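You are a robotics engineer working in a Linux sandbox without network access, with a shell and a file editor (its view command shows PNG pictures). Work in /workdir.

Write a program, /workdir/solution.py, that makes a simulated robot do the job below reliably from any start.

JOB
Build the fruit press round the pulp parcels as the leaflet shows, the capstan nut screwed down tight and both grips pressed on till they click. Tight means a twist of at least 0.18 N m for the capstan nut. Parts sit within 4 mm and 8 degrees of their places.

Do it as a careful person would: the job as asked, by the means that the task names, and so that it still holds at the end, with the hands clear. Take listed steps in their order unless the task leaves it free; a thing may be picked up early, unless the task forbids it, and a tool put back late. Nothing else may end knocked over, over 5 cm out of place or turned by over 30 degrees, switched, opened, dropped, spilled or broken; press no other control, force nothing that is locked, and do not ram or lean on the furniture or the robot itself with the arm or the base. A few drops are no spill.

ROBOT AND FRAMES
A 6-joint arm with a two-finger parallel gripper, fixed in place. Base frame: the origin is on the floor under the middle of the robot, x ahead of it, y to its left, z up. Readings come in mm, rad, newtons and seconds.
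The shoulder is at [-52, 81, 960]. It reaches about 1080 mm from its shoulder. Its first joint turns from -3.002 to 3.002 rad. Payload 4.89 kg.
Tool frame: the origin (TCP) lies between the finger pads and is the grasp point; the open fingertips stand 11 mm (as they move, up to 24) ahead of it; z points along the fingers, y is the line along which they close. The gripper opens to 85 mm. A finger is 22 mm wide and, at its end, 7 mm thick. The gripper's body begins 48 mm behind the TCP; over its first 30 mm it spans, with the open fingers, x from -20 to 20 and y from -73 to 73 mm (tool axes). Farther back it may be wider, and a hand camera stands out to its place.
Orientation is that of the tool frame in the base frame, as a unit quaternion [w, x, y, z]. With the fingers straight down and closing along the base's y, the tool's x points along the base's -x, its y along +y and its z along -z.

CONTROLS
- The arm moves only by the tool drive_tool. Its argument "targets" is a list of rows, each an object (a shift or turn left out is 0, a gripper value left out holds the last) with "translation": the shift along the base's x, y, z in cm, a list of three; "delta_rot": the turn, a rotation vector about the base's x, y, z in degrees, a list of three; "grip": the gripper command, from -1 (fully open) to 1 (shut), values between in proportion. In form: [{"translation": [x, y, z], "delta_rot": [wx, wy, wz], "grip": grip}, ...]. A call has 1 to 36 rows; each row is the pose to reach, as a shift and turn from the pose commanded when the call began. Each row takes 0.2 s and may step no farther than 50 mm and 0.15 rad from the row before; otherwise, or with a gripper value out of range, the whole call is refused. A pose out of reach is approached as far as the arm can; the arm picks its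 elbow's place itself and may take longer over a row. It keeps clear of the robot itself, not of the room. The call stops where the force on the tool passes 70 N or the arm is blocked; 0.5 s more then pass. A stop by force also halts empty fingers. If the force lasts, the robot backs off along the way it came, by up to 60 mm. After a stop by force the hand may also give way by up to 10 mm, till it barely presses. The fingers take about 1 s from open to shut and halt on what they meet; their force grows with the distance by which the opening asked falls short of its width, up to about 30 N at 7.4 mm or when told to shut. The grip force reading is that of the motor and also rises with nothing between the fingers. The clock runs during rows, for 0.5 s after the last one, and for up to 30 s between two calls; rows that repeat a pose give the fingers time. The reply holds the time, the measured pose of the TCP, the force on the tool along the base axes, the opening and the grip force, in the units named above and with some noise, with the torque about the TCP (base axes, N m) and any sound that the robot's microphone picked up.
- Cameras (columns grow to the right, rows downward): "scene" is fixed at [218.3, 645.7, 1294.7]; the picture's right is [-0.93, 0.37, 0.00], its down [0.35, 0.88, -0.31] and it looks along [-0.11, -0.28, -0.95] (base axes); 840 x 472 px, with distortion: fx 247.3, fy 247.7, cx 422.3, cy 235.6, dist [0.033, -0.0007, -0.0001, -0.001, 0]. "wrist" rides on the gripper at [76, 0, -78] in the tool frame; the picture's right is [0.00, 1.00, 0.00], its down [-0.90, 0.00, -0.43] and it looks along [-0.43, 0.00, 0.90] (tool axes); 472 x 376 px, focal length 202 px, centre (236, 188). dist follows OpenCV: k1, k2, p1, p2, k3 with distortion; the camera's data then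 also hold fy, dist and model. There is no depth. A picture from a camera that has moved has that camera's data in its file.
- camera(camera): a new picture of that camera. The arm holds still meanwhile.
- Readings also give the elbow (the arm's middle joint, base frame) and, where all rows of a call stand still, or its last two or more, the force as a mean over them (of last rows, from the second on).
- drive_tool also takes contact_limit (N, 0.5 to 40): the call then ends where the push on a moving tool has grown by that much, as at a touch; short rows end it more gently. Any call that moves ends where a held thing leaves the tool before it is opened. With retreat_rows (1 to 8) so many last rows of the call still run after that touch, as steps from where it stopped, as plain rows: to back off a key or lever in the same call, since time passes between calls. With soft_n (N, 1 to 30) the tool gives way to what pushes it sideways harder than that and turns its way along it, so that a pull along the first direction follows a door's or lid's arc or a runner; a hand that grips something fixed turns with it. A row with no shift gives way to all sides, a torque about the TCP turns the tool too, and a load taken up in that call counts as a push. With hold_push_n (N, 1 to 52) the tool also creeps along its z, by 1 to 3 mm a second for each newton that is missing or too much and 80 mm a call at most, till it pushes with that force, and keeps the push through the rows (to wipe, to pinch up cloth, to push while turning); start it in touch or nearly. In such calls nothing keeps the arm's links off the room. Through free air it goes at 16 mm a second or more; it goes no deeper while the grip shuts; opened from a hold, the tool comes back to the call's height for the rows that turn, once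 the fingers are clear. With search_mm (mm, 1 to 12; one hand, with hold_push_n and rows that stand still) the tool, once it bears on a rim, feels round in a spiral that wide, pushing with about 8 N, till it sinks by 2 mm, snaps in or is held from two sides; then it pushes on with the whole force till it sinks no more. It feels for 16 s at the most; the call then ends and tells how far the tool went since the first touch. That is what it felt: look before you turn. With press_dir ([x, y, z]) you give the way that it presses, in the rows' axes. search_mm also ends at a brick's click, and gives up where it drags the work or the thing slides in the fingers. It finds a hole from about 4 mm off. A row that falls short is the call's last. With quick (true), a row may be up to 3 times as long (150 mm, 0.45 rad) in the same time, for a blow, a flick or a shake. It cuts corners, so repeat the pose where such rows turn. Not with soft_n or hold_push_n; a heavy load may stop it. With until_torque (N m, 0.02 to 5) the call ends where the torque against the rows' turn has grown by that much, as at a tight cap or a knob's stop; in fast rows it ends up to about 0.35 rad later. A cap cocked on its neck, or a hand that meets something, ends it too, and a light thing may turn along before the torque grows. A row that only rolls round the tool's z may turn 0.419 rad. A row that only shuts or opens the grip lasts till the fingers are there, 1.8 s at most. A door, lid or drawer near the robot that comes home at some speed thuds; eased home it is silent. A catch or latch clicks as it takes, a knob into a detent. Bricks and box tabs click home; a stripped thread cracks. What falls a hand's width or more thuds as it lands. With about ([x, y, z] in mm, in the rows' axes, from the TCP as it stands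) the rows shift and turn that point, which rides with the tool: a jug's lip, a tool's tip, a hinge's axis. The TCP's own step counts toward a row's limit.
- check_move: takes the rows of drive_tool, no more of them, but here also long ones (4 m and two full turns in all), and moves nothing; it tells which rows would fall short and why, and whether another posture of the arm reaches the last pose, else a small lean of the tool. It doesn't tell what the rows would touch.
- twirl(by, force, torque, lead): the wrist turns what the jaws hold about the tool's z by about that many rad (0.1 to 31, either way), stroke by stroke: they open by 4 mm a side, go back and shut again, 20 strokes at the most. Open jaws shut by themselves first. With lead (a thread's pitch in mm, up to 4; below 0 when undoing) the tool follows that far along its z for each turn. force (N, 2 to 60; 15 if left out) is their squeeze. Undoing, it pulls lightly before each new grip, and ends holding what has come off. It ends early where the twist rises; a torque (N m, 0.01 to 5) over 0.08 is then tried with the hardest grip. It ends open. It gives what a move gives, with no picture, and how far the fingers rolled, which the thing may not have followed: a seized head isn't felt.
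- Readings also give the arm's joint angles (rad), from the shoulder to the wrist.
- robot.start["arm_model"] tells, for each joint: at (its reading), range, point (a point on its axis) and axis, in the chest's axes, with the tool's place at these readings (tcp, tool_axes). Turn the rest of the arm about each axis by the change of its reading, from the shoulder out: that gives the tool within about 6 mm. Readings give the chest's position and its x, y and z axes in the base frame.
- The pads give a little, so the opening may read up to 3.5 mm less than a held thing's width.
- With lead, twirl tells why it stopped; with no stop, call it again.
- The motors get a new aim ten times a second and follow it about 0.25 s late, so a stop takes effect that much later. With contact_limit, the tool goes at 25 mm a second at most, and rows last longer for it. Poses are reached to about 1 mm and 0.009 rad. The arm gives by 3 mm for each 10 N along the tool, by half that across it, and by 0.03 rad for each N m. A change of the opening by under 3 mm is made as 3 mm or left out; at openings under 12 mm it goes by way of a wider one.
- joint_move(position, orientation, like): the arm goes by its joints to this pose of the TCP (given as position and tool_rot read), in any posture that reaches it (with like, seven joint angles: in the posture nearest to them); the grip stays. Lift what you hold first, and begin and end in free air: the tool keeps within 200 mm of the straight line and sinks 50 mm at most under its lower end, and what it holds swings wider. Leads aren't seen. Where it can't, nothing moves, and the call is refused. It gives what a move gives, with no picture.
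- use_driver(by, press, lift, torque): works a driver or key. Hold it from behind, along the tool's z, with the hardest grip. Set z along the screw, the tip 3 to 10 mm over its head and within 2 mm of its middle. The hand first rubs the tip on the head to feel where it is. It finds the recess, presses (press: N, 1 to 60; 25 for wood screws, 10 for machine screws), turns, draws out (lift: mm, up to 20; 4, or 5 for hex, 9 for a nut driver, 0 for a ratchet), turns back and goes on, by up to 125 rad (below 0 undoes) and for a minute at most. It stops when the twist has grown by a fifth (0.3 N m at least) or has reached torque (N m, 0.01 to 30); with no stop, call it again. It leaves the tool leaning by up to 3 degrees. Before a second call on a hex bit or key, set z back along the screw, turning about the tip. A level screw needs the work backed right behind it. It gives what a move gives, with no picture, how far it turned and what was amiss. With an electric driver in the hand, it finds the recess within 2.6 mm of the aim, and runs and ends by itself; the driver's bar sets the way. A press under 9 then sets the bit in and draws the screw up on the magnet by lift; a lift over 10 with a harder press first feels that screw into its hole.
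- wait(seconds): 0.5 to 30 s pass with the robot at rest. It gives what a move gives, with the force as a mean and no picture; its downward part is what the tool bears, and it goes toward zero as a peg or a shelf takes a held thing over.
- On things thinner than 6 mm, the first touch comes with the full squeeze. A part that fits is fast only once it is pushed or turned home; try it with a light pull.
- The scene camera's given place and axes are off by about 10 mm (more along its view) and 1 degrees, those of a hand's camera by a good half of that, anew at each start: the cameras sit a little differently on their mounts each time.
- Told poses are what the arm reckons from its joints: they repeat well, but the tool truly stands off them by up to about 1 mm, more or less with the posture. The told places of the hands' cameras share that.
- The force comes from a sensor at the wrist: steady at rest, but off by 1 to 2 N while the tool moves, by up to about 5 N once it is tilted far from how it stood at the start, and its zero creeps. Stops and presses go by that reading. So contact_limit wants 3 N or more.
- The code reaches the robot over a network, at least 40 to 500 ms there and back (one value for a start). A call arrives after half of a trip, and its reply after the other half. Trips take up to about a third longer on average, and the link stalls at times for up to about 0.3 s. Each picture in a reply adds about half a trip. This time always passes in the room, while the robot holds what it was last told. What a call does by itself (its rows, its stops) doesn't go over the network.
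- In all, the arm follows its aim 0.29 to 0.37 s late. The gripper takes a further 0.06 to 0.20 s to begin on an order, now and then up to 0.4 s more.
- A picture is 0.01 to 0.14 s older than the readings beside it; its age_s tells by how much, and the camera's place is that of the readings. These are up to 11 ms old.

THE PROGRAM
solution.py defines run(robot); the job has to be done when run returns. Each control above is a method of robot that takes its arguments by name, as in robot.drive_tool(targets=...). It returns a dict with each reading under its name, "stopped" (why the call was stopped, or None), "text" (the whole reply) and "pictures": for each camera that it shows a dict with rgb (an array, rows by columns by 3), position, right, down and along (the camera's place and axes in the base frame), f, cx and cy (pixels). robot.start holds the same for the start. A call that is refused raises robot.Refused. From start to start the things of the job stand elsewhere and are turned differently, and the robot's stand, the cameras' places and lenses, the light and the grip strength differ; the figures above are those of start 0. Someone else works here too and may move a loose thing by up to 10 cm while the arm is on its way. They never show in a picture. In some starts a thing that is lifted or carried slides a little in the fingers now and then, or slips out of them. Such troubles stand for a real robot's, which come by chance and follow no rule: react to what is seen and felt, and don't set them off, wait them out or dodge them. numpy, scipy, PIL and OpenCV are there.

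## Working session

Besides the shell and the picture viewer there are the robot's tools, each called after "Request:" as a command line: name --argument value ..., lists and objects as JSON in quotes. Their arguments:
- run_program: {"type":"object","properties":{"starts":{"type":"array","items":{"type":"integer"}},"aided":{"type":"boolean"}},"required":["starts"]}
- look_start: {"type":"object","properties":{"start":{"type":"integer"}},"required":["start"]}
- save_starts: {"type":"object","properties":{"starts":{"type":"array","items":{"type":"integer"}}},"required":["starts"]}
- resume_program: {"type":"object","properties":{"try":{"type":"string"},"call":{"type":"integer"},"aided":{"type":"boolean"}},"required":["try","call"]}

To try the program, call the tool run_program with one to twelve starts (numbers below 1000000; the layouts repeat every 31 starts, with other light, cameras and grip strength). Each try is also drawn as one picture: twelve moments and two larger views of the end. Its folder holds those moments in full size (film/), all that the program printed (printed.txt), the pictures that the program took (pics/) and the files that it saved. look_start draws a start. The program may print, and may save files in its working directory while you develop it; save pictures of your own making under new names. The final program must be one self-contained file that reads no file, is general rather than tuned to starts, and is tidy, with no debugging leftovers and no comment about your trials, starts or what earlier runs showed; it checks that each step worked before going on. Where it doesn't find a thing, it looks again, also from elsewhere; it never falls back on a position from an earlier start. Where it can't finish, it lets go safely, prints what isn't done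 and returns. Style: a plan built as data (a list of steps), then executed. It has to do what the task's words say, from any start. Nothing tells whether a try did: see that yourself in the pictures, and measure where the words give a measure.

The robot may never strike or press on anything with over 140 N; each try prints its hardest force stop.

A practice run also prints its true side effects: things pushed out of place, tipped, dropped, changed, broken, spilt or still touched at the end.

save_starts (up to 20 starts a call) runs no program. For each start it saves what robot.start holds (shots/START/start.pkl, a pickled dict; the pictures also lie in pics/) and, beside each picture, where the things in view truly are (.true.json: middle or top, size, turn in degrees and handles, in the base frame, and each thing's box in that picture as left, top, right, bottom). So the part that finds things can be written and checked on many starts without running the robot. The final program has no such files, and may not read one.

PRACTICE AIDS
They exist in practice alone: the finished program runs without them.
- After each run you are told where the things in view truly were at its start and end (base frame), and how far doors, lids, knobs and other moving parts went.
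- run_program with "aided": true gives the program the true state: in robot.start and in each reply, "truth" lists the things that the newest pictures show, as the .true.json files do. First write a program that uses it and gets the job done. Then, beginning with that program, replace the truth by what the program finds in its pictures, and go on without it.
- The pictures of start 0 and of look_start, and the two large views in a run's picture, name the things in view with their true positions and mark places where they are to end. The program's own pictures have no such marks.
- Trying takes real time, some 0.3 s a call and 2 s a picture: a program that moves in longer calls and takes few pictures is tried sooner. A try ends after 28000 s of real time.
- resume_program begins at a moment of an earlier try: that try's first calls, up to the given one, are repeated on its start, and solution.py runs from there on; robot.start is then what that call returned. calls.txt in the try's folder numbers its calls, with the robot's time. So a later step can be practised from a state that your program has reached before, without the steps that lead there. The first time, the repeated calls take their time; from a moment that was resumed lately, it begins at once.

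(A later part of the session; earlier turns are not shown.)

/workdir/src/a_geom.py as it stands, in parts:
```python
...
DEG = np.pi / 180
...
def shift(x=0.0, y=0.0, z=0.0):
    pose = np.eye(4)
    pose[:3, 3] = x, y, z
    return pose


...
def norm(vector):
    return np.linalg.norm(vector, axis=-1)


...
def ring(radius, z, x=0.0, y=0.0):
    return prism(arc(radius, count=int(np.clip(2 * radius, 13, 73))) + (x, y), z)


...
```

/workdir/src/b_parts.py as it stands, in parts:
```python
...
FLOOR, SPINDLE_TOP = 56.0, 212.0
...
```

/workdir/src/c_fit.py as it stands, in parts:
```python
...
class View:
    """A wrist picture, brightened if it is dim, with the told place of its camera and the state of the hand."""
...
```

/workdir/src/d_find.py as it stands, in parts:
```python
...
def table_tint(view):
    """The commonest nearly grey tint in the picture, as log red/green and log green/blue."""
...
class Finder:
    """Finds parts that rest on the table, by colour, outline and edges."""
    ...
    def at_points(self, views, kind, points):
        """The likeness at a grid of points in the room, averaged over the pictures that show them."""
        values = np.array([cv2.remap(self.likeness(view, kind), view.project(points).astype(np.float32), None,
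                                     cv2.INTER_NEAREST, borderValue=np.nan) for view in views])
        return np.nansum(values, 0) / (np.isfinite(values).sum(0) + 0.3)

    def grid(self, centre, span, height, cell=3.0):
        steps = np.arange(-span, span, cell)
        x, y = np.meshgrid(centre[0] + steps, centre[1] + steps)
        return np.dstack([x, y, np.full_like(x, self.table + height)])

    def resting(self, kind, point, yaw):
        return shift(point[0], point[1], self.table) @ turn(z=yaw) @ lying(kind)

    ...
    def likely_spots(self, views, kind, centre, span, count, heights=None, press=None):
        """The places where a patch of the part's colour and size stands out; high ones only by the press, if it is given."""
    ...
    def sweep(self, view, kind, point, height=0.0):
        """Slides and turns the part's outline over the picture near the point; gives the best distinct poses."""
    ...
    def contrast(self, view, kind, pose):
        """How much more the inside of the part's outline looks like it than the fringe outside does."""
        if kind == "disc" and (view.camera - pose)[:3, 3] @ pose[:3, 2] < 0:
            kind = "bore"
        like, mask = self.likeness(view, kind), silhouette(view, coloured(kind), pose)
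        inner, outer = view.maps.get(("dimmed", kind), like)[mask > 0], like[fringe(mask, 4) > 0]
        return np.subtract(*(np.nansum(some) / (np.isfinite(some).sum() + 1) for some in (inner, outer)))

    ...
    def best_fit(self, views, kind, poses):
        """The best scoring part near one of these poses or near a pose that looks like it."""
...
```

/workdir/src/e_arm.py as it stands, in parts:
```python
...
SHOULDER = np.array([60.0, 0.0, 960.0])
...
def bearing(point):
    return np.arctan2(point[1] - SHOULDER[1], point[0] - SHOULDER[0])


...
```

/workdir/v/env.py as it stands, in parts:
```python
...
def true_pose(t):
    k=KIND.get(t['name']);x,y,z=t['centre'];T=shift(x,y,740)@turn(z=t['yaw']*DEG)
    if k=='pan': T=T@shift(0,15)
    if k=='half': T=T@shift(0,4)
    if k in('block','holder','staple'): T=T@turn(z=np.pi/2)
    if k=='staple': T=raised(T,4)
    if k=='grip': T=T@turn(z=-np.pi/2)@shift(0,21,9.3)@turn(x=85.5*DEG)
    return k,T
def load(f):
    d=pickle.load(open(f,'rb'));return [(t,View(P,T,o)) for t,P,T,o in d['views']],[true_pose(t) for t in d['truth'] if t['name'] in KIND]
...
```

View /workdir/runs/050_start223/film.png

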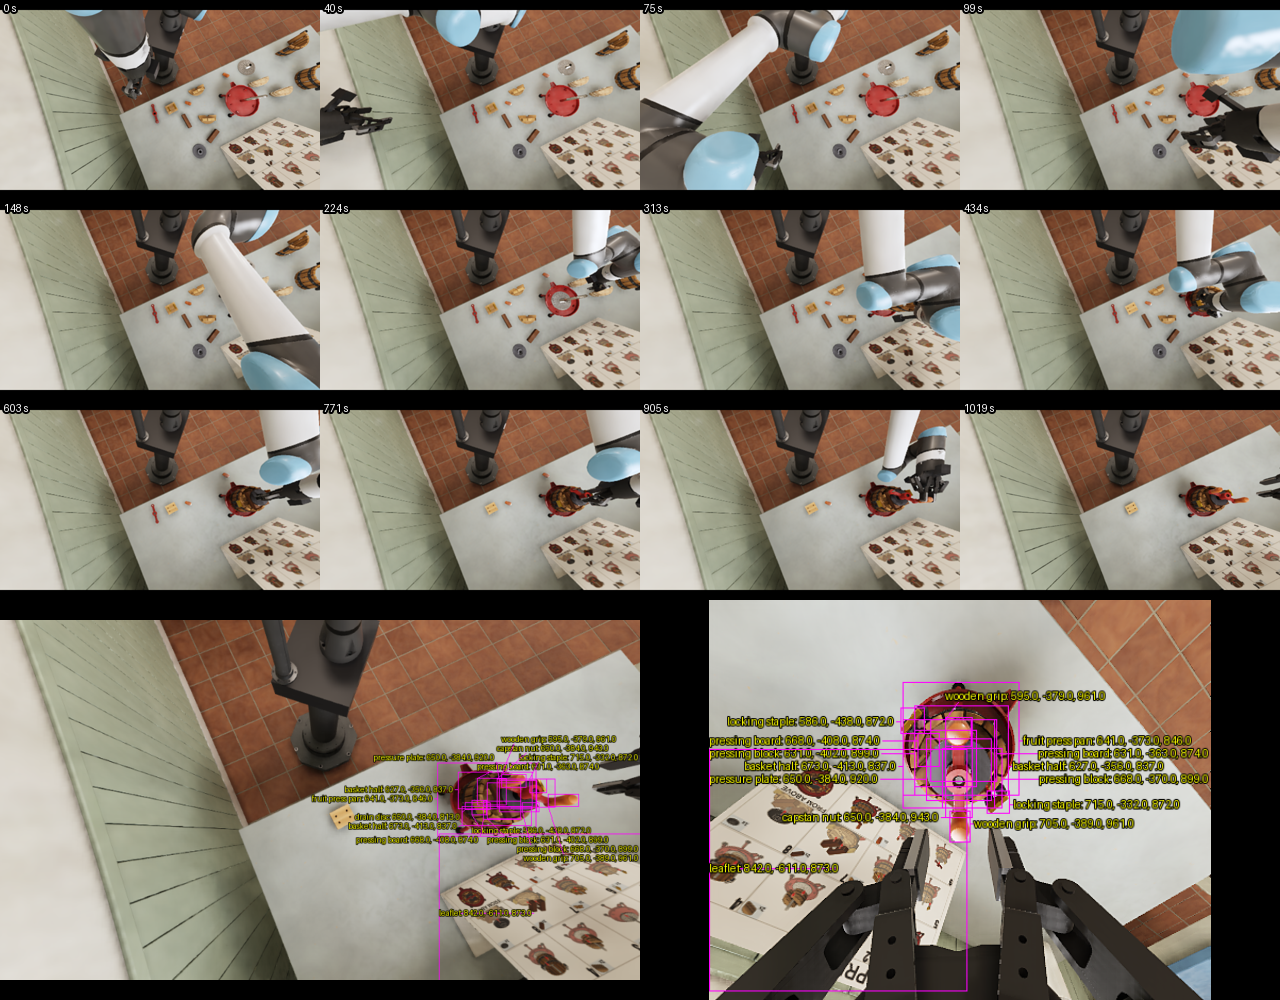

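```bash
cd /workdir; ls runs/050_start223/pics | head -14; python3 - <<'E'
import cv2,glob,numpy as np,json
fs=sorted(glob.glob('runs/050_start223/pics/*wrist.png'))[:9]
ims=[cv2.imread(f) for f in fs]
for f,im in zip(fs,ims): cv2.putText(im,f.split('/')[-1],(5,20),0,.6,(0,255,0),2)
cv2.imwrite('v/t.png',np.vstack([np.hstack(ims[i:i+3]) for i in (0,3,6)]))
for f in fs: print(f, json.load(open(f[:-4]+'.json')).get('position'))
E
cat v/env.py | head -40
```

```text
000_scene.json
000_scene.png
000_wrist.json
000_wrist.png
002_wrist.json
002_wrist.png
004_wrist.json
004_wrist.png
007_wrist.json
007_wrist.png
009_wrist.json
009_wrist.png
012_wrist.json
012_wrist.png
runs/050_start223/pics/000_wrist.png [45.8, -547.7, 1194.5]
runs/050_start223/pics/002_wrist.png [109.3, -427.8, 1215.5]
runs/050_start223/pics/004_wrist.png [141.5, -519.8, 1148.0]
runs/050_start223/pics/007_wrist.png [522.5, -586.8, 1147.4]
runs/050_start223/pics/009_wrist.png [-45.1, -496.3, 1199.8]
runs/050_start223/pics/012_wrist.png [202.4, -622.5, 1132.3]
runs/050_start223/pics/018_wrist.png [-175.4, -655.7, 1160.3]
runs/050_start223/pics/021_wrist.png [49.7, -696.5, 1113.7]
runs/050_start223/pics/023_wrist.png [-19.0, -737.1, 1115.8]
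import glob,pickle,sys,time,u
for f in sorted(glob.glob('/workdir/src/[a-h]_*.py')): exec(compile(open(f).read(),f,'exec'))
KIND={'fruit press pan':'pan','drain disc':'disc','pulp parcel':'parcel','basket half':'half','locking staple':'staple','pressing board':'board','pressing block':'block','pressure plate':'plate','capstan nut':'nut','wooden grip':'grip','staple block':'holder'}
def true_pose(t):
    k=KIND.get(t['name']);x,y,z=t['centre'];T=shift(x,y,740)@turn(z=t['yaw']*DEG)
    if k=='pan': T=T@shift(0,15)
    if k=='half': T=T@shift(0,4)
    if k in('block','holder','staple'): T=T@turn(z=np.pi/2)
    if k=='staple': T=raised(T,4)
    if k=='grip': T=T@turn(z=-np.pi/2)@shift(0,21,9.3)@turn(x=85.5*DEG)
    return k,T
def load(f):
    d=pickle.load(open(f,'rb'));return [(t,View(P,T,o)) for t,P,T,o in d['views']],[true_pose(t) for t in d['truth'] if t['name'] in KIND]
def overlay(v,things,c=None,w=472,h=376,s=1):
    c=np.array([236,188]) if c is None else c
    im=u.crop(dict(rgb=v.rgb),c,w,h,s)
    for S,T in things:
        S=SHAPES[S] if isinstance(S,str) else S
        for q in v.project(apply(T,S.points[v.visible(S,T,[(SHAPES[a] if isinstance(a,str) else a,b) for a,b in things if b is not T])])):
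            q=(q-[c[0]-w/2,c[1]-h/2])*s+(s-1)/2
            if 0<=q[0]<im.shape[1]-1 and 0<=q[1]<im.shape[0]-1: im[int(round(q[1])),int(round(q[0]))]=(0,255,0)
    return im
np.set_printoptions(suppress=True,linewidth=170)
import json,os
def rundir(tag): return (glob.glob('/workdir/runs/'+tag) or sorted(glob.glob('/workdir/runs/*'+tag+'*')))[-1]
def loadrun(tag,calls=None,state=1):
    d=rundir(tag);st=pickle.load(open(f'{d}/state/%02d.pkl'%state,'rb')) if os.path.exists(f'{d}/state/%02d.pkl'%state) else None
    meta=pickle.load(open(d+'/views.pkl','rb')) if os.path.exists(d+'/views.pkl') else {};V={}
    fs=sorted(glob.glob(d+'/pics/*_wrist.json'),key=lambda f:int(os.path.basename(f).split('_')[0]))
    for f,n in zip(fs[::-1],sorted(meta)[::-1]):
        if (calls is not None and n not in calls) or meta[n].get('skip'): continue
        P=json.load(open(f));P['rgb']=cv2.imread(f[:-4]+'png')[...,::-1];v=View(P,np.eye(4),meta.get(n,{}).get('opening',85))
        if st: v.tool=v.told@inverse(st['mounts'][0]);v.camera=v.told@st['err']
        if n in meta: v.tool=meta[n]['tool'];v.meta=meta[n]
        V[n]=v
    return dict(sorted(V.items())),st

def ov(v,S,T,c=None,w=200,h=160,s=3,others=(),gamma=.7):
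    S=SHAPES[S] if isinstance(S,str) else S
    if c is None: q=v.project(apply(T,S.points[v.visible(S,T,others)]));c=(q.min(0)+q.max(0))/2
```

View /workdir/v/t.png

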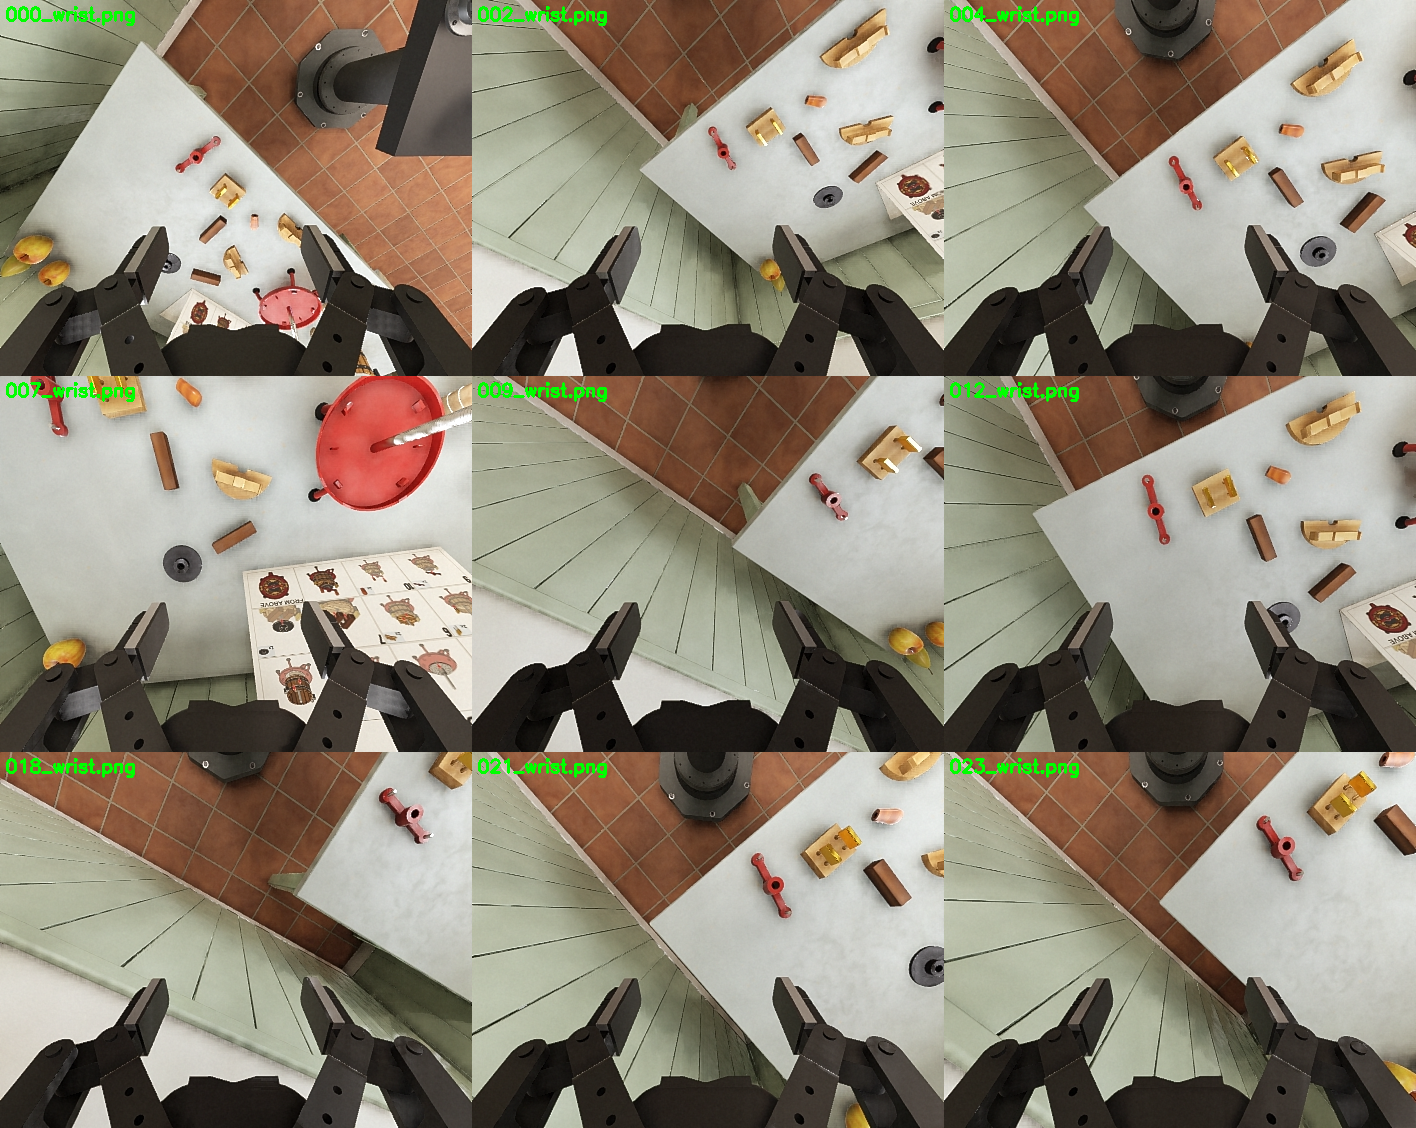

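```bash
cd /workdir; grep -lE 'leant on|hardest press|blocked|robot.s body|at its end' runs/0[345]*/log.txt; echo; grep -hE 'leant on|blocked|robot.s body|at its end' $(ls runs/0[345]*/log.txt | grep -v 050_start223) | cut -c1-260 | head -20; ls shots | wc -l; ls shots/200 shots/200/pics; cd v; cat > t50.py <<'E'
from env import *
rows=[]
for d in sorted(glob.glob('/workdir/shots/*'),key=lambda d:int(d.split('/')[-1])):
    s=pickle.load(open(d+'/start.pkl','rb'));n=int(d.split('/')[-1])
    tr=[t for f in glob.glob(d+'/pics/*.true.json') for t in (lambda j:j if isinstance(j,list) else j.get('things',j.get('truth')))(json.load(open(f)))]
    pan=[t for t in tr if t['name']=='fruit press pan']
    P=s['pictures']['scene']
    rows.append((n%31,n,round(bearing(s['position'])/DEG),pan and round(bearing(pan[0]['centre'])/DEG),np.round(s['position']),np.round(P['position']),P['rgb'].shape,round(P['f']),P.get('model'),np.round(P.get('dist',[0]),3)))
last=None
for r in sorted(rows,key=lambda r:r[:2]):
    if r[0]!=last or r[0]==6: print(*r)
    last=r[0]
E
OMP_NUM_THREADS=1 python3 t50.py
```

```text
runs/030_start3/log.txt
runs/030_start9/log.txt
runs/033_start6/log.txt
runs/034_start6/log.txt
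runs/035_start6/log.txt
runs/036_start1/log.txt
runs/036_start6/log.txt
runs/040_start148/log.txt
runs/040_start158/log.txt
runs/047_start224/log.txt
runs/047_start241/log.txt
runs/050_start223/log.txt

[5 12s]   drive_tool {} z 1127.2 F [-0.3, -0.8, -0.7] T [0.12, -0.05, -0.02] op 85.2 0.2 out of reach, approached as far as the arm can: row 17 (row 17: the arm would meet the robot's body; short by 14.0 mm and 0.017 rad)
[19 33s]   drive_tool {} z 976.2 F [0.2, -0.9, -0.1] T [0.1, 0.04, -0.03] op 85.2 0.0 out of reach, approached as far as the arm can: row 17 (row 17: joint 3 at its end (1 is at the shoulder); short by 2.0 mm and 0.122 rad)
[187 399s]   drive_tool {'contact_limit': 6.0} z 793.4 F [-0.5, 0.8, -6.2] T [0.3, 0.47, 0.04] op 58.3 25.4 the forearm leant on something, up to 42 N|hardest press of base, trunk or arm so far: 42 N
[188 401s]   drive_tool {} z 793.3 F [-0.1, 0.9, -4.4] T [0.32, 0.5, 0.08] op 66.8 0.1 mean force: [-0.15, 0.64, -4.47]|the forearm leant on something, up to 42 N|hardest press of base, trunk or arm so far: 42 N
[189 402s]   drive_tool {'contact_limit': 6.0} z 790.3 F [0.5, 0.2, -3.2] T [0.29, 0.39, 0.04] op 66.8 0.0 the forearm leant on something, up to 38 N|hardest press of base, trunk or arm so far: 42 N|stopped in row 3: the force on the tool changed by as much as
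[225 492s]   drive_tool {'contact_limit': 6.0} z 800.7 F [0.8, 0.7, -5.4] T [0.3, 0.31, 0.15] op 58.0 25.2 the forearm leant on something, up to 62 N|hardest press of base, trunk or arm so far: 62 N
[226 494s]   drive_tool {} z 800.6 F [0.8, 0.8, -3.8] T [0.33, 0.41, 0.15] op 66.4 0.1 mean force: [0.54, 0.59, -4.29]|the forearm leant on something, up to 62 N|hardest press of base, trunk or arm so far: 62 N
[227 497s]   drive_tool {'contact_limit': 6.0} z 794.2 F [0.7, 0.5, -3.1] T [0.25, 0.38, 0.1] op 66.4 0.2 the forearm leant on something, up to 56 N|hardest press of base, trunk or arm so far: 62 N
[331 737s]   drive_tool {'contact_limit': 6.0} z 794.9 F [0.2, 1.2, -5.3] T [0.26, 0.45, 0.17] op 58.3 25.8 the forearm leant on something, up to 7 N|hardest press of base, trunk or arm so far: 62 N
[332 738s]   drive_tool {} z 794.5 F [0.3, 1.1, -3.6] T [0.24, 0.4, 0.13] op 66.8 0.2 mean force: [0.39, 0.82, -4.19]|the forearm leant on something, up to 7 N|hardest press of base, trunk or arm so far: 62 N
[333 741s]   drive_tool {'contact_limit': 6.0} z 793.9 F [0.4, 0.8, -4.3] T [0.34, 0.46, 0.12] op 66.8 0.1 the forearm leant on something, up to 5 N|hardest press of base, trunk or arm so far: 62 N
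[437 980s]   drive_tool {} z 818.2 F [0.3, 1.4, -4.0] T [0.13, 0.08, 0.09] op 58.3 25.5 the forearm leant on something, up to 21 N|hardest press of base, trunk or arm so far: 62 N
[477 1068s]   drive_tool {'contact_limit': 6.0} z 791.2 F [0.5, 0.5, 0.9] T [-0.14, 0.07, 0.03] op 73.3 0.1 the forearm leant on something, up to 73 N|hardest press of base, trunk or arm so far: 73 N|stops so far: 1|stopped in row 11: the arm was blocked (fore
[478 1070s]   wait {'seconds': 0.5} z 791.2 F [0.2, 0.1, 0.5] T [-0.07, 0.03, 0.02] op 73.3 0.1 mean force: [0.31, 0.33, 0.69]|the forearm leant on something, up to 8 N|hardest press of base, trunk or arm so far: 73 N|stops so far: 1
[479 1072s]   drive_tool {} z 862.4 F [0.4, 0.5, 0.2] T [-0.09, 0.05, -0.01] op 73.3 0.1 the forearm leant on something, up to 8 N|hardest press of base, trunk or arm so far: 73 N|stops so far: 1
[621 1403s]   drive_tool {'contact_limit': 6.0} z 778.4 F [0.8, 0.1, -0.6] T [0.01, 0.12, 0.07] op 73.3 0.1 the forearm leant on something, up to 8 N|hardest press of base, trunk or arm so far: 73 N|stops so far: 1
[622 1404s]   drive_tool {} z 778.2 F [1.6, 1.2, 2.1] T [0.06, 0.15, 0.03] op 58.0 25.5 mean force: [0.74, 0.18, 1.8]|the forearm leant on something, up to 9 N|hardest press of base, trunk or arm so far: 73 N|stops so far: 1
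[711 1606s]   drive_tool {} z 806.7 F [0.0, 1.1, -5.6] T [0.25, 0.37, 0.1] op 58.0 25.5 the forearm leant on something, up to 22 N|hardest press of base, trunk or arm so far: 73 N|stops so far: 1
[712 1608s]   drive_tool {'contact_limit': 6.0} z 803.8 F [0.3, 0.9, -5.8] T [0.3, 0.42, 0.14] op 58.0 25.9 the forearm leant on something, up to 82 N|hardest press of base, trunk or arm so far: 82 N|stops so far: 2|stopped in row 7: the arm was blocked (forea
[713 1610s]   drive_tool {} z 803.7 F [0.3, 1.3, -4.4] T [0.28, 0.39, 0.13] op 66.8 0.2 mean force: [0.44, 1.06, -4.71]|the forearm leant on something, up to 10 N|hardest press of base, trunk or arm so far: 82 N|stops so far: 2
135
shots/200:
pics
start.pkl

shots/200/pics:
000_scene.json
000_scene.png
000_scene.true.json
000_wrist.json
000_wrist.png
000_wrist.true.json
0 0 70 44 [ 220.  451. 1027.] [ 218.  646. 1295.] (472, 840, 3) 247 radial [ 0.033 -0.001 -0.    -0.001  0.   ]
1 1 -6 8 [ 555.  -55. 1087.] [ 226. -490. 1299.] (472, 840, 3) 347 radial [ 0.033 -0.001 -0.    -0.001  0.   ]
2 2 -39 14 [ 416. -287. 1054.] [ 403.  492. 1456.] (472, 840, 3) 247 radial [ 0.033 -0.001 -0.    -0.001  0.   ]
3 3 -84 -37 [ 122. -547. 1099.] [ 222. -643. 1456.] (472, 840, 3) 281 radial [ 0.033 -0.001 -0.    -0.001  0.   ]
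4 4 41 39 [ 393.  288. 1069.] [ 400.  645. 1455.] (472, 840, 3) 312 radial [ 0.033 -0.001 -0.    -0.001  0.   ]
5 5 -65 -32 [ 291. -492. 1109.] [ 399. -644. 1455.] (472, 840, 3) 247 radial [ 0.033 -0.001 -0.    -0.001  0.   ]
6 6 -89 -33 [  72. -556. 1107.] [ 222. -643. 1456.] (472, 840, 3) 319 radial [ 0.033 -0.001 -0.    -0.001  0.   ]
6 223 -83 -33 [ 123. -547. 1114.] [ 219. -648. 1454.] (472, 840, 3) 272 radial [ 0.033 -0.001 -0.    -0.001  0.   ]
6 254 -23 -33 [ 524. -200. 1132.] [  58. -506. 1457.] (472, 840, 3) 247 radial [ 0.033 -0.001 -0.    -0.001  0.   ]
6 285 -47 -33 [ 335. -290. 1122.] [ 402. -496. 1454.] (472, 840, 3) 282 radial [ 0.033 -0.001 -0.    -0.001  0.   ]
7 7 3 -22 [ 560.   25. 1036.] [  62. -500. 1300.] (472, 840, 3) 292 radial [ 0.033 -0.001 -0.    -0.001  0.   ]
8 8 25 56 [ 445.  177. 1061.] [ 397.  648. 1454.] (472, 840, 3) 253 radial [ 0.033 -0.001 -0.    -0.001  0.   ]
9 9 -21 5 [ 441. -145. 1038.] [ 232.  498. 1459.] (472, 840, 3) 251 radial [ 0.033 -0.001 -0.    -0.001  0.   ]
10 10 -18 21 [ 591. -172. 1099.] [  56. -487. 1305.] (472, 840, 3) 278 radial [ 0.033 -0.001 -0.    -0.001  0.   ]
11 11 -43 7 [ 382. -304. 1084.] [ 401.  492. 1456.] (472, 840, 3) 247 radial [ 0.033 -0.001 -0.    -0.001  0.   ]
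12 12 -43 8 [ 439. -351. 1110.] [ 222.  490. 1457.] (472, 840, 3) 247 radial [ 0.033 -0.001 -0.    -0.001  0.   ]
13 13 31 7 [ 544.  292. 1072.] [ 226.  642. 1298.] (472, 840, 3) 287 radial [ 0.033 -0.001 -0.    -0.001  0.   ]
14 14 48 15 [ 417.  401. 1120.] [ 400.  641. 1297.] (472, 840, 3) 247 radial [ 0.033 -0.001 -0.    -0.001  0.   ]
15 15 14 7 [ 548.  120. 1072.] [ 228. -491. 1300.] (472, 840, 3) 371 radial [ 0.033 -0.001 -0.    -0.001  0.   ]
16 16 3 13 [ 607.   32. 1058.] [ 406. -640. 1300.] (472, 840, 3) 388 radial [ 0.033 -0.001 -0.    -0.001  0.   ]
17 17 -46 -14 [ 398. -345. 1113.] [ 405.  491. 1458.] (472, 840, 3) 286 radial [ 0.033 -0.001 -0.    -0.001  0.   ]
18 18 -38 8 [ 385. -253. 1092.] [ 402. -492. 1456.] (472, 840, 3) 372 radial [ 0.033 -0.001 -0.    -0.001  0.   ]
19 19 -82 -53 [ 135. -544. 1121.] [ 221. -646. 1455.] (472, 840, 3) 270 radial [ 0.033 -0.001 -0.    -0.001  0.   ]
20 20 -36 -2 [ 502. -319. 1054.] [ 400.  490. 1298.] (472, 840, 3) 247 radial [ 0.033 -0.001 -0.    -0.001  0.   ]
21 21 89 60 [  70.  447. 1127.] [ 223. -489. 1459.] (472, 840, 3) 311 radial [ 0.033 -0.001 -0.    -0.001  0.   ]
22 22 -44 5 [ 440. -372. 1048.] [ 231.  644. 1301.] (472, 840, 3) 299 radial [ 0.033 -0.001 -0.    -0.001  0.   ]
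23 23 -2 49 [ 567.  -19. 1103.] [  54.  652. 1295.] (472, 840, 3) 247 radial [ 0.033 -0.001 -0.    -0.001  0.   ]
24 24 96 54 [  12.  468. 1034.] [ 221.  647. 1454.] (472, 840, 3) 308 radial [ 0.033 -0.001 -0.    -0.001  0.   ]
25 25 -7 51 [ 508.  -52. 1037.] [  54.  498. 1455.] (472, 840, 3) 247 radial [ 0.033 -0.001 -0.    -0.001  0.   ]
26 26 35 10 [ 514.  315. 1069.] [ 397. -637. 1303.] (472, 840, 3) 247 radial [ 0.033 -0.001 -0.    -0.001  0.   ]
27 27 94 56 [  31.  431. 1057.] [ 399.  645. 1455.] (472, 840, 3) 258 radial [ 0.033 -0.001 -0.    -0.001  0.   ]
28 28 31 -1 [ 392.  202. 1114.] [  58. -491. 1459.] (472, 840, 3) 285 radial [ 0.033 -0.001 -0.    -0.001  0.   ]
29 29 4 57 [ 624.   37. 1129.] [  51.  645. 1455.] (472, 840, 3) 247 radial [ 0.033 -0.001 -0.    -0.001  0.   ]
30 30 55 56 [ 380.  457. 1115.] [ 396.  645. 1455.] (472, 840, 3) 263 radial [ 0.033 -0.001 -0.    -0.001  0.   ]
```

```bash
cd /workdir; grep -E 'leant on|blocked|robot.s body|at its end' runs/04*/log.txt | cut -c1-290 | head; cd v; cat > t50.py <<'E'
from env import *
def starts():
    for d in sorted(glob.glob('/workdir/shots/*'),key=lambda d:int(d.split('/')[-1])):
        s=pickle.load(open(d+'/start.pkl','rb'));n=int(d.split('/')[-1])
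        tr=[t for f in glob.glob(d+'/pics/*.true.json') for t in (lambda j:j if isinstance(j,list) else j.get('things',j.get('truth')))(json.load(open(f)))]
        pan=[t for t in tr if t['name']=='fruit press pan']
        yield n,s,(true_pose(pan[0])[1] if pan else None)
if __name__=='__main__':
    off=[];ims=[]
    for n,s,pan in starts():
        if pan is None: print('no pan',n); continue
        off.append(round((bearing(s['position'])-bearing(pan[:3,3]))/DEG))
        if n in range(200,212): ims.append(cv2.resize(s['pictures']['scene']['rgb'][...,::-1],None,fx=.55,fy=.55,interpolation=cv2.INTER_AREA))
    print(sorted(off)); print(s['pictures']['scene'].keys())
    cv2.imwrite('t.png',np.vstack([np.hstack(ims[i:i+3]) for i in range(0,12,3)]))
E
OMP_NUM_THREADS=1 python3 t50.py
```

```text
runs/040_start148/log.txt:[316 906s]   drive_tool {'contact_limit': 6.0} z 1009.8 F [0.6, 0.7, 0.2] T [-0.1, 0.08, -0.01] op 0.0 31.8 out of reach, approached as far as the arm can: row 3 (row 3: joint 3 at its end (1 is at the shoulder); short by 6.0 mm and 0.0 rad)
runs/040_start158/log.txt:[7 14s]   drive_tool {} z 1134.3 F [-0.4, 0.0, -0.2] T [-0.01, -0.04, 0.0] op 85.1 0.0 out of reach, approached as far as the arm can: row 17 (row 17: the arm would meet the robot's body; short by 11.0 mm and 0.017 rad)
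runs/040_start158/log.txt:[9 16s]   drive_tool {} z 1134.3 F [-0.2, -0.3, 0.3] T [0.04, -0.02, -0.01] op 85.1 0.1 out of reach, approached as far as the arm can: row 1 (row 1: the arm would meet the robot's body; short by 37.0 mm and 0.105 rad)
runs/040_start158/log.txt:[23 40s]   drive_tool {} z 1008.8 F [0.3, 0.2, 0.4] T [-0.03, 0.05, 0.01] op 85.1 0.1 out of reach, approached as far as the arm can: row 18 (row 18: joint 3 at its end (1 is at the shoulder); short by 1.0 mm and 0.07 rad)
runs/047_start224/log.txt:[5 12s]   drive_tool {} z 1141.4 F [-0.1, -0.4, 0.5] T [0.09, -0.01, 0.01] op 85.2 0.1 out of reach, approached as far as the arm can: row 20 (row 20: the arm would meet the robot's body; short by 5.0 mm and 0.017 rad)
runs/047_start241/log.txt:[308 834s]   drive_tool {'contact_limit': 6.0} z 1007.5 F [0.2, -0.3, 2.1] T [0.03, 0.05, -0.02] op 0.0 13.7 out of reach, approached as far as the arm can: row 6 (row 6: joint 3 at its end (1 is at the shoulder); short by 3.0 mm and 0.0 rad)
runs/047_start241/log.txt:[359 956s]   drive_tool {'contact_limit': 6.0} z 1008.3 F [0.1, -0.5, 0.9] T [0.05, 0.01, -0.01] op 0.0 17.0 out of reach, approached as far as the arm can: row 5 (row 5: joint 3 at its end (1 is at the shoulder); short by 3.0 mm and 0.0 rad)
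runs/047_start241/log.txt:[414 1079s]   drive_tool {'contact_limit': 6.0} z 1007.7 F [-0.6, 0.4, 0.4] T [-0.06, -0.11, -0.03] op 0.0 17.1 out of reach, approached as far as the arm can: row 5 (row 5: joint 3 at its end (1 is at the shoulder); short by 3.0 mm and 0.0 rad)
runs/047_start241/log.txt:[470 1212s]   drive_tool {'contact_limit': 6.0} z 1007.8 F [0.2, -0.6, 3.1] T [-0.02, 0.01, -0.02] op 0.0 14.0 out of reach, approached as far as the arm can: row 6 (row 6: joint 3 at its end (1 is at the shoulder); short by 3.0 mm and 0.0 rad)
runs/047_start241/log.txt:[519 1327s]   drive_tool {'contact_limit': 6.0} z 1007.7 F [-1.2, -2.0, 4.6] T [0.11, 0.08, 0.0] op 0.0 14.1 out of reach, approached as far as the arm can: row 7 (row 7: joint 3 at its end (1 is at the shoulder); short by 3.0 mm and 0.0 rad)
[-58, -58, -56, -54, -54, -53, -53, -52, -52, -51, -50, -50, -50, -49, -48, -48, -48, -47, -47, -46, -46, -45, -44, -44, -43, -42, -42, -42, -41, -40, -40, -38, -38, -38, -38, -38, -36, -35, -35, -34, -34, -32, -32, -31, -29, -27, -24, -24, -23, -23, -22, -22, -20, -20, -20, -20, -18, -18, -17, -17, -15, -15, -14, -14, -14, -14, -14, -13, -10, -10, -9, -9, -7, -6, -4, -4, -3, -2, -1, -1, -1, 2, 3, 3, 4, 4, 4, 6, 7, 7, 8, 8, 8, 9, 9, 10, 11, 11, 11, 12, 13, 15, 17, 19, 20, 22, 23, 24, 24, 25, 25, 26, 29, 29, 29, 29, 30, 31, 31, 31, 33, 34, 34, 34, 35, 36, 36, 36, 38, 38, 38, 39, 41, 43, 45]
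dict_keys(['position', 'right', 'down', 'along', 'f', 'cx', 'cy', 'fy', 'dist', 'model', 'age_s', 'rgb'])
```

View /workdir/v/t.png

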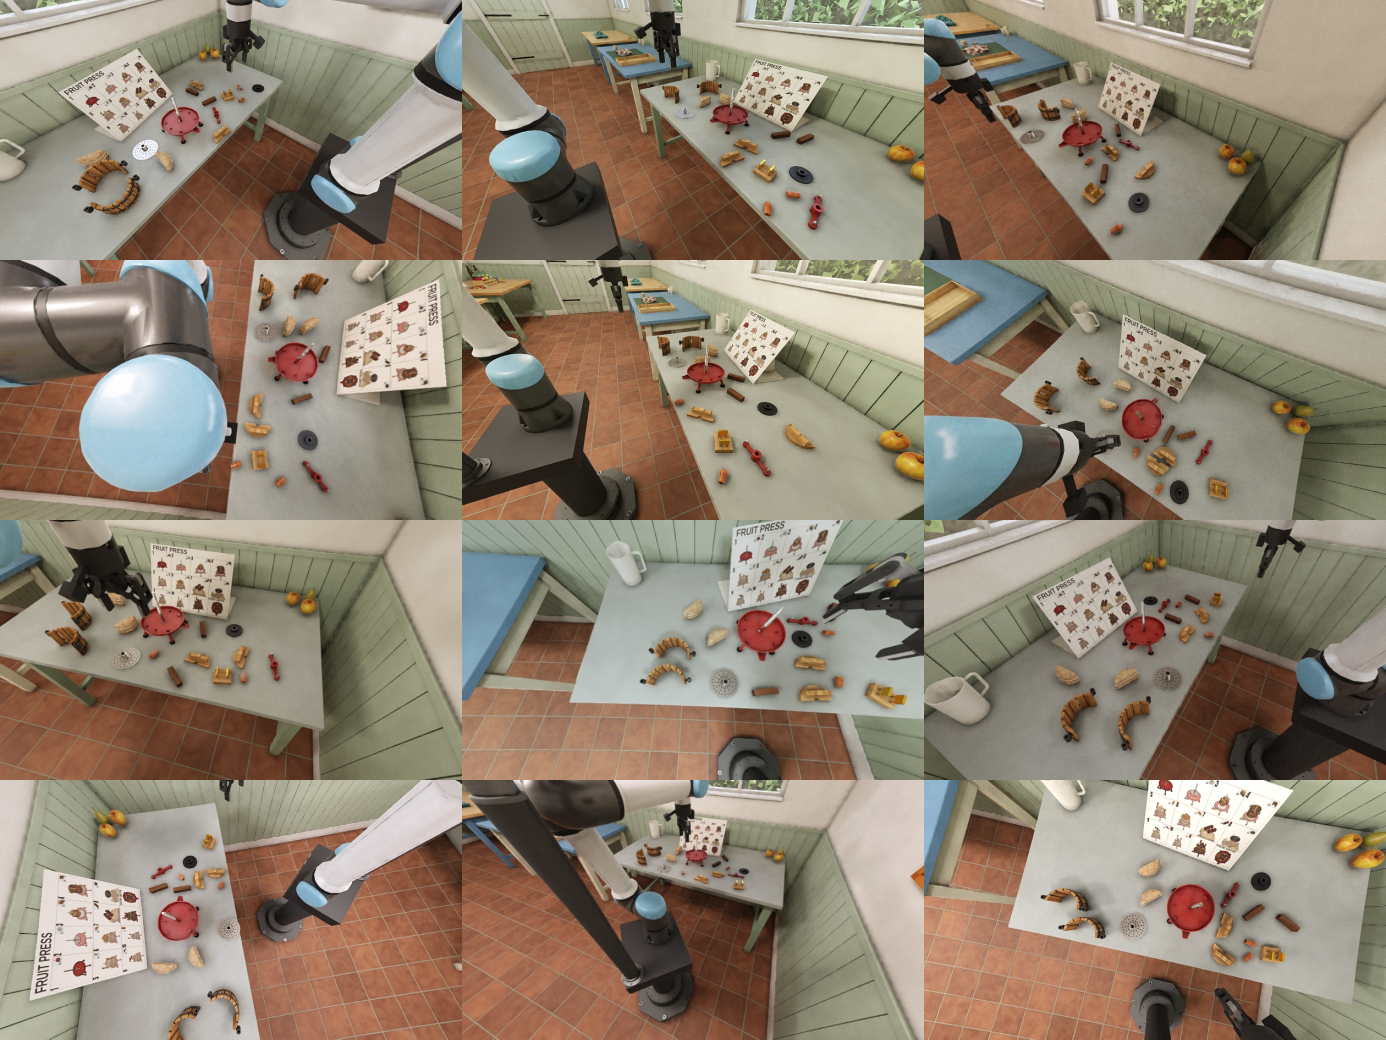

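```bash
cd /workdir; cd v; cat > t51.py <<'E'
from env import *
from t50 import starts
def sview(s):
    P=dict(s['pictures']['scene'])
    K=np.array([[P['f'],0,P['cx']],[0,P['fy'],P['cy']],[0,0,1.]])
    P['rgb']=cv2.undistort(np.ascontiguousarray(P['rgb']),K,np.array(P['dist']))
    w,x,y,z=s['tool_rot'];T=shift(*s['position']);T[:3,:3]=Rotation.from_quat([x,y,z,w]).as_matrix()
    return View(P,T,85.)
if __name__=='__main__':
  for mode in ('zero','tint'):
    out=[]
    for n,s,pan in starts():
        v=sview(s);F=Finder(740.,np.zeros(2) if mode=='zero' else table_tint(v))
        level=F.grid(SHOULDER,1100,FLOOR+5,8.)
        like=F.at_points([v],'pan',level).astype(np.float32)*1.3
        blob=cv2.GaussianBlur(like,None,6)-cv2.GaussianBlur(like,None,14)
        d=norm(level[...,:2]-pan[:2,3])
        i=np.unravel_index(np.where(d<120,blob,-1).argmax(),d.shape)
        out.append((round(float(blob[i]),2),round(float(blob[d>250].max()),2),n,round(d[i]),F.tint.round(2).tolist()))
    print(mode,'lowest true',sorted(out)[:8]);print(' highest false',sorted(out,key=lambda o:-o[1])[:8]);print(' worst margin',sorted(out,key=lambda o:o[0]-o[1])[:8]);print(' max err',max(o[3] for o in out))
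E
OMP_NUM_THREADS=1 python3 t51.py
```

```text
zero lowest true [(0.21, 0.17, 28, 69, [0.0, 0.0]), (0.23, 0.13, 246, 67, [0.0, 0.0]), (0.25, 0.1, 296, 7, [0.0, 0.0]), (0.25, 0.12, 272, 15, [0.0, 0.0]), (0.27, 0.08, 273, 9, [0.0, 0.0]), (0.27, 0.09, 17, 31, [0.0, 0.0]), (0.28, 0.16, 293, 33, [0.0, 0.0]), (0.29, 0.1, 221, 16, [0.0, 0.0])]
 highest false [(0.38, 0.2, 299, 18, [0.0, 0.0]), (0.29, 0.18, 4, 9, [0.0, 0.0]), (0.38, 0.18, 287, 3, [0.0, 0.0]), (0.37, 0.17, 9, 24, [0.0, 0.0]), (0.42, 0.17, 23, 12, [0.0, 0.0]), (0.21, 0.17, 28, 69, [0.0, 0.0]), (0.38, 0.17, 285, 27, [0.0, 0.0]), (0.37, 0.16, 6, 4, [0.0, 0.0])]
 worst margin [(0.21, 0.17, 28, 69, [0.0, 0.0]), (0.23, 0.13, 246, 67, [0.0, 0.0]), (0.29, 0.18, 4, 9, [0.0, 0.0]), (0.28, 0.16, 293, 33, [0.0, 0.0]), (0.29, 0.16, 290, 41, [0.0, 0.0]), (0.25, 0.12, 272, 15, [0.0, 0.0]), (0.25, 0.1, 296, 7, [0.0, 0.0]), (0.29, 0.12, 2, 14, [0.0, 0.0])]
 max err 71
tint lowest true [(0.08, 0.27, 261, 120, [-0.02, 0.15]), (0.08, 0.27, 287, 45, [-0.04, 0.16]), (0.11, 0.19, 290, 108, [-0.02, 0.15]), (0.13, 0.05, 293, 57, [0.11, 0.12]), (0.13, 0.12, 246, 100, [0.02, 0.05]), (0.15, 0.09, 272, 49, [0.04, 0.06]), (0.15, 0.1, 273, 86, [0.04, 0.1]), (0.16, 0.09, 269, 69, [0.04, 0.09])]
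 highest false [(0.37, 0.31, 213, 15, [-0.04, 0.12]), (0.45, 0.31, 215, 24, [0.02, 0.2]), (0.36, 0.29, 223, 5, [0.02, 0.18]), (0.44, 0.28, 252, 16, [0.02, 0.2]), (0.42, 0.28, 299, 22, [-0.01, 0.16]), (0.08, 0.27, 261, 120, [-0.02, 0.15]), (0.08, 0.27, 287, 45, [-0.04, 0.16]), (0.33, 0.26, 13, 33, [0.08, 0.2])]
 worst margin [(0.08, 0.27, 261, 120, [-0.02, 0.15]), (0.08, 0.27, 287, 45, [-0.04, 0.16]), (0.11, 0.19, 290, 108, [-0.02, 0.15]), (0.17, 0.24, 231, 21, [0.0, 0.2]), (0.17, 0.2, 250, 68, [0.04, 0.11]), (0.19, 0.18, 28, 69, [0.0, 0.0]), (0.13, 0.12, 246, 100, [0.02, 0.05]), (0.28, 0.24, 14, 33, [-0.06, 0.16])]
 max err 120
```

```bash
cd /workdir/v; cat > t52.py <<'E'
from env import *
from t50 import starts
from t51 import sview
out=[];t0=time.time()
for n,s,pan in starts():
    v=sview(s);F=Finder(740.,np.zeros(2))
    r=[]
    for spot in F.likely_spots([v],'pan',SHOULDER,1100,4):
        red=np.log((v.rgb[...,0]+4.)/(v.rgb[...,1]+4.));v.maps['pale']=(red<0.3).astype(np.float32)
        share=F.at_points([v],'pale',spot+np.array([ring(r,0) for r in (140,170)])).mean()*1.3
        poses=F.sweep(v,'pan',spot);sc=F.best_fit([v],'pan',poses).score if poses else 0
        r.append((round(norm(spot[:2]-pan[:2,3])),round(float(share),2),round(float(sc),2),round(float(F.contrast(v,'pan',F.resting('pan',spot,0))),2)))
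    out.append((n,r))
print(time.time()-t0)
print('first is pan',sum(r[0][0]<120 for n,r in out),len(out))
for k,name in ((1,'share'),(2,'score'),(3,'contrast')):
    print(name,'true low',sorted((x[k],n) for n,r in out for x in r if x[0]<120)[:12]);print('  false high',sorted((x[k],x[0],n) for n,r in out for x in r if x[0]>=120)[::-1][:12])
E
OMP_NUM_THREADS=1 python3 t52.py
```

```text
120.59706950187683
first is pan 135 135
share true low [(0.75, 253), (0.77, 5), (0.79, 222), (0.82, 9), (0.82, 10), (0.84, 22), (0.84, 270), (0.85, 272), (0.86, 233), (0.86, 288), (0.88, 228), (0.88, 279)]
  false high [(1.0, 1695, 2), (1.0, 1684, 209), (1.0, 1679, 253), (1.0, 1638, 11), (1.0, 1542, 266), (1.0, 1511, 25), (1.0, 1505, 18), (1.0, 1504, 30), (1.0, 1447, 8), (1.0, 1338, 17), (1.0, 1302, 290), (1.0, 1253, 232)]
score true low [(0.6, 211), (0.6, 258), (0.61, 243), (0.61, 269), (0.62, 215), (0.62, 292), (0.63, 221), (0.64, 27), (0.65, 214), (0.66, 24), (0.66, 207), (0.66, 248)]
  false high [(0.0, 1695, 2), (0.0, 1685, 290), (0.0, 1684, 209), (0.0, 1679, 253), (0.0, 1638, 11), (0.0, 1601, 29), (0.0, 1578, 27), (0.0, 1570, 297), (0.0, 1558, 0), (0.0, 1553, 209), (0.0, 1547, 30), (0.0, 1542, 266)]
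contrast true low [(0.22, 28), (0.23, 272), (0.25, 246), (0.26, 4), (0.27, 296), (0.28, 211), (0.28, 221), (0.28, 248), (0.29, 2), (0.31, 24), (0.32, 17), (0.32, 204)]
  false high [(0.16, 1043, 4), (0.16, 669, 10), (0.14, 1469, 30), (0.14, 508, 299), (0.13, 524, 6), (0.12, 1578, 27), (0.12, 1412, 285), (0.12, 1379, 19), (0.12, 1362, 27), (0.12, 1262, 253), (0.12, 1040, 19), (0.12, 994, 28)]
```

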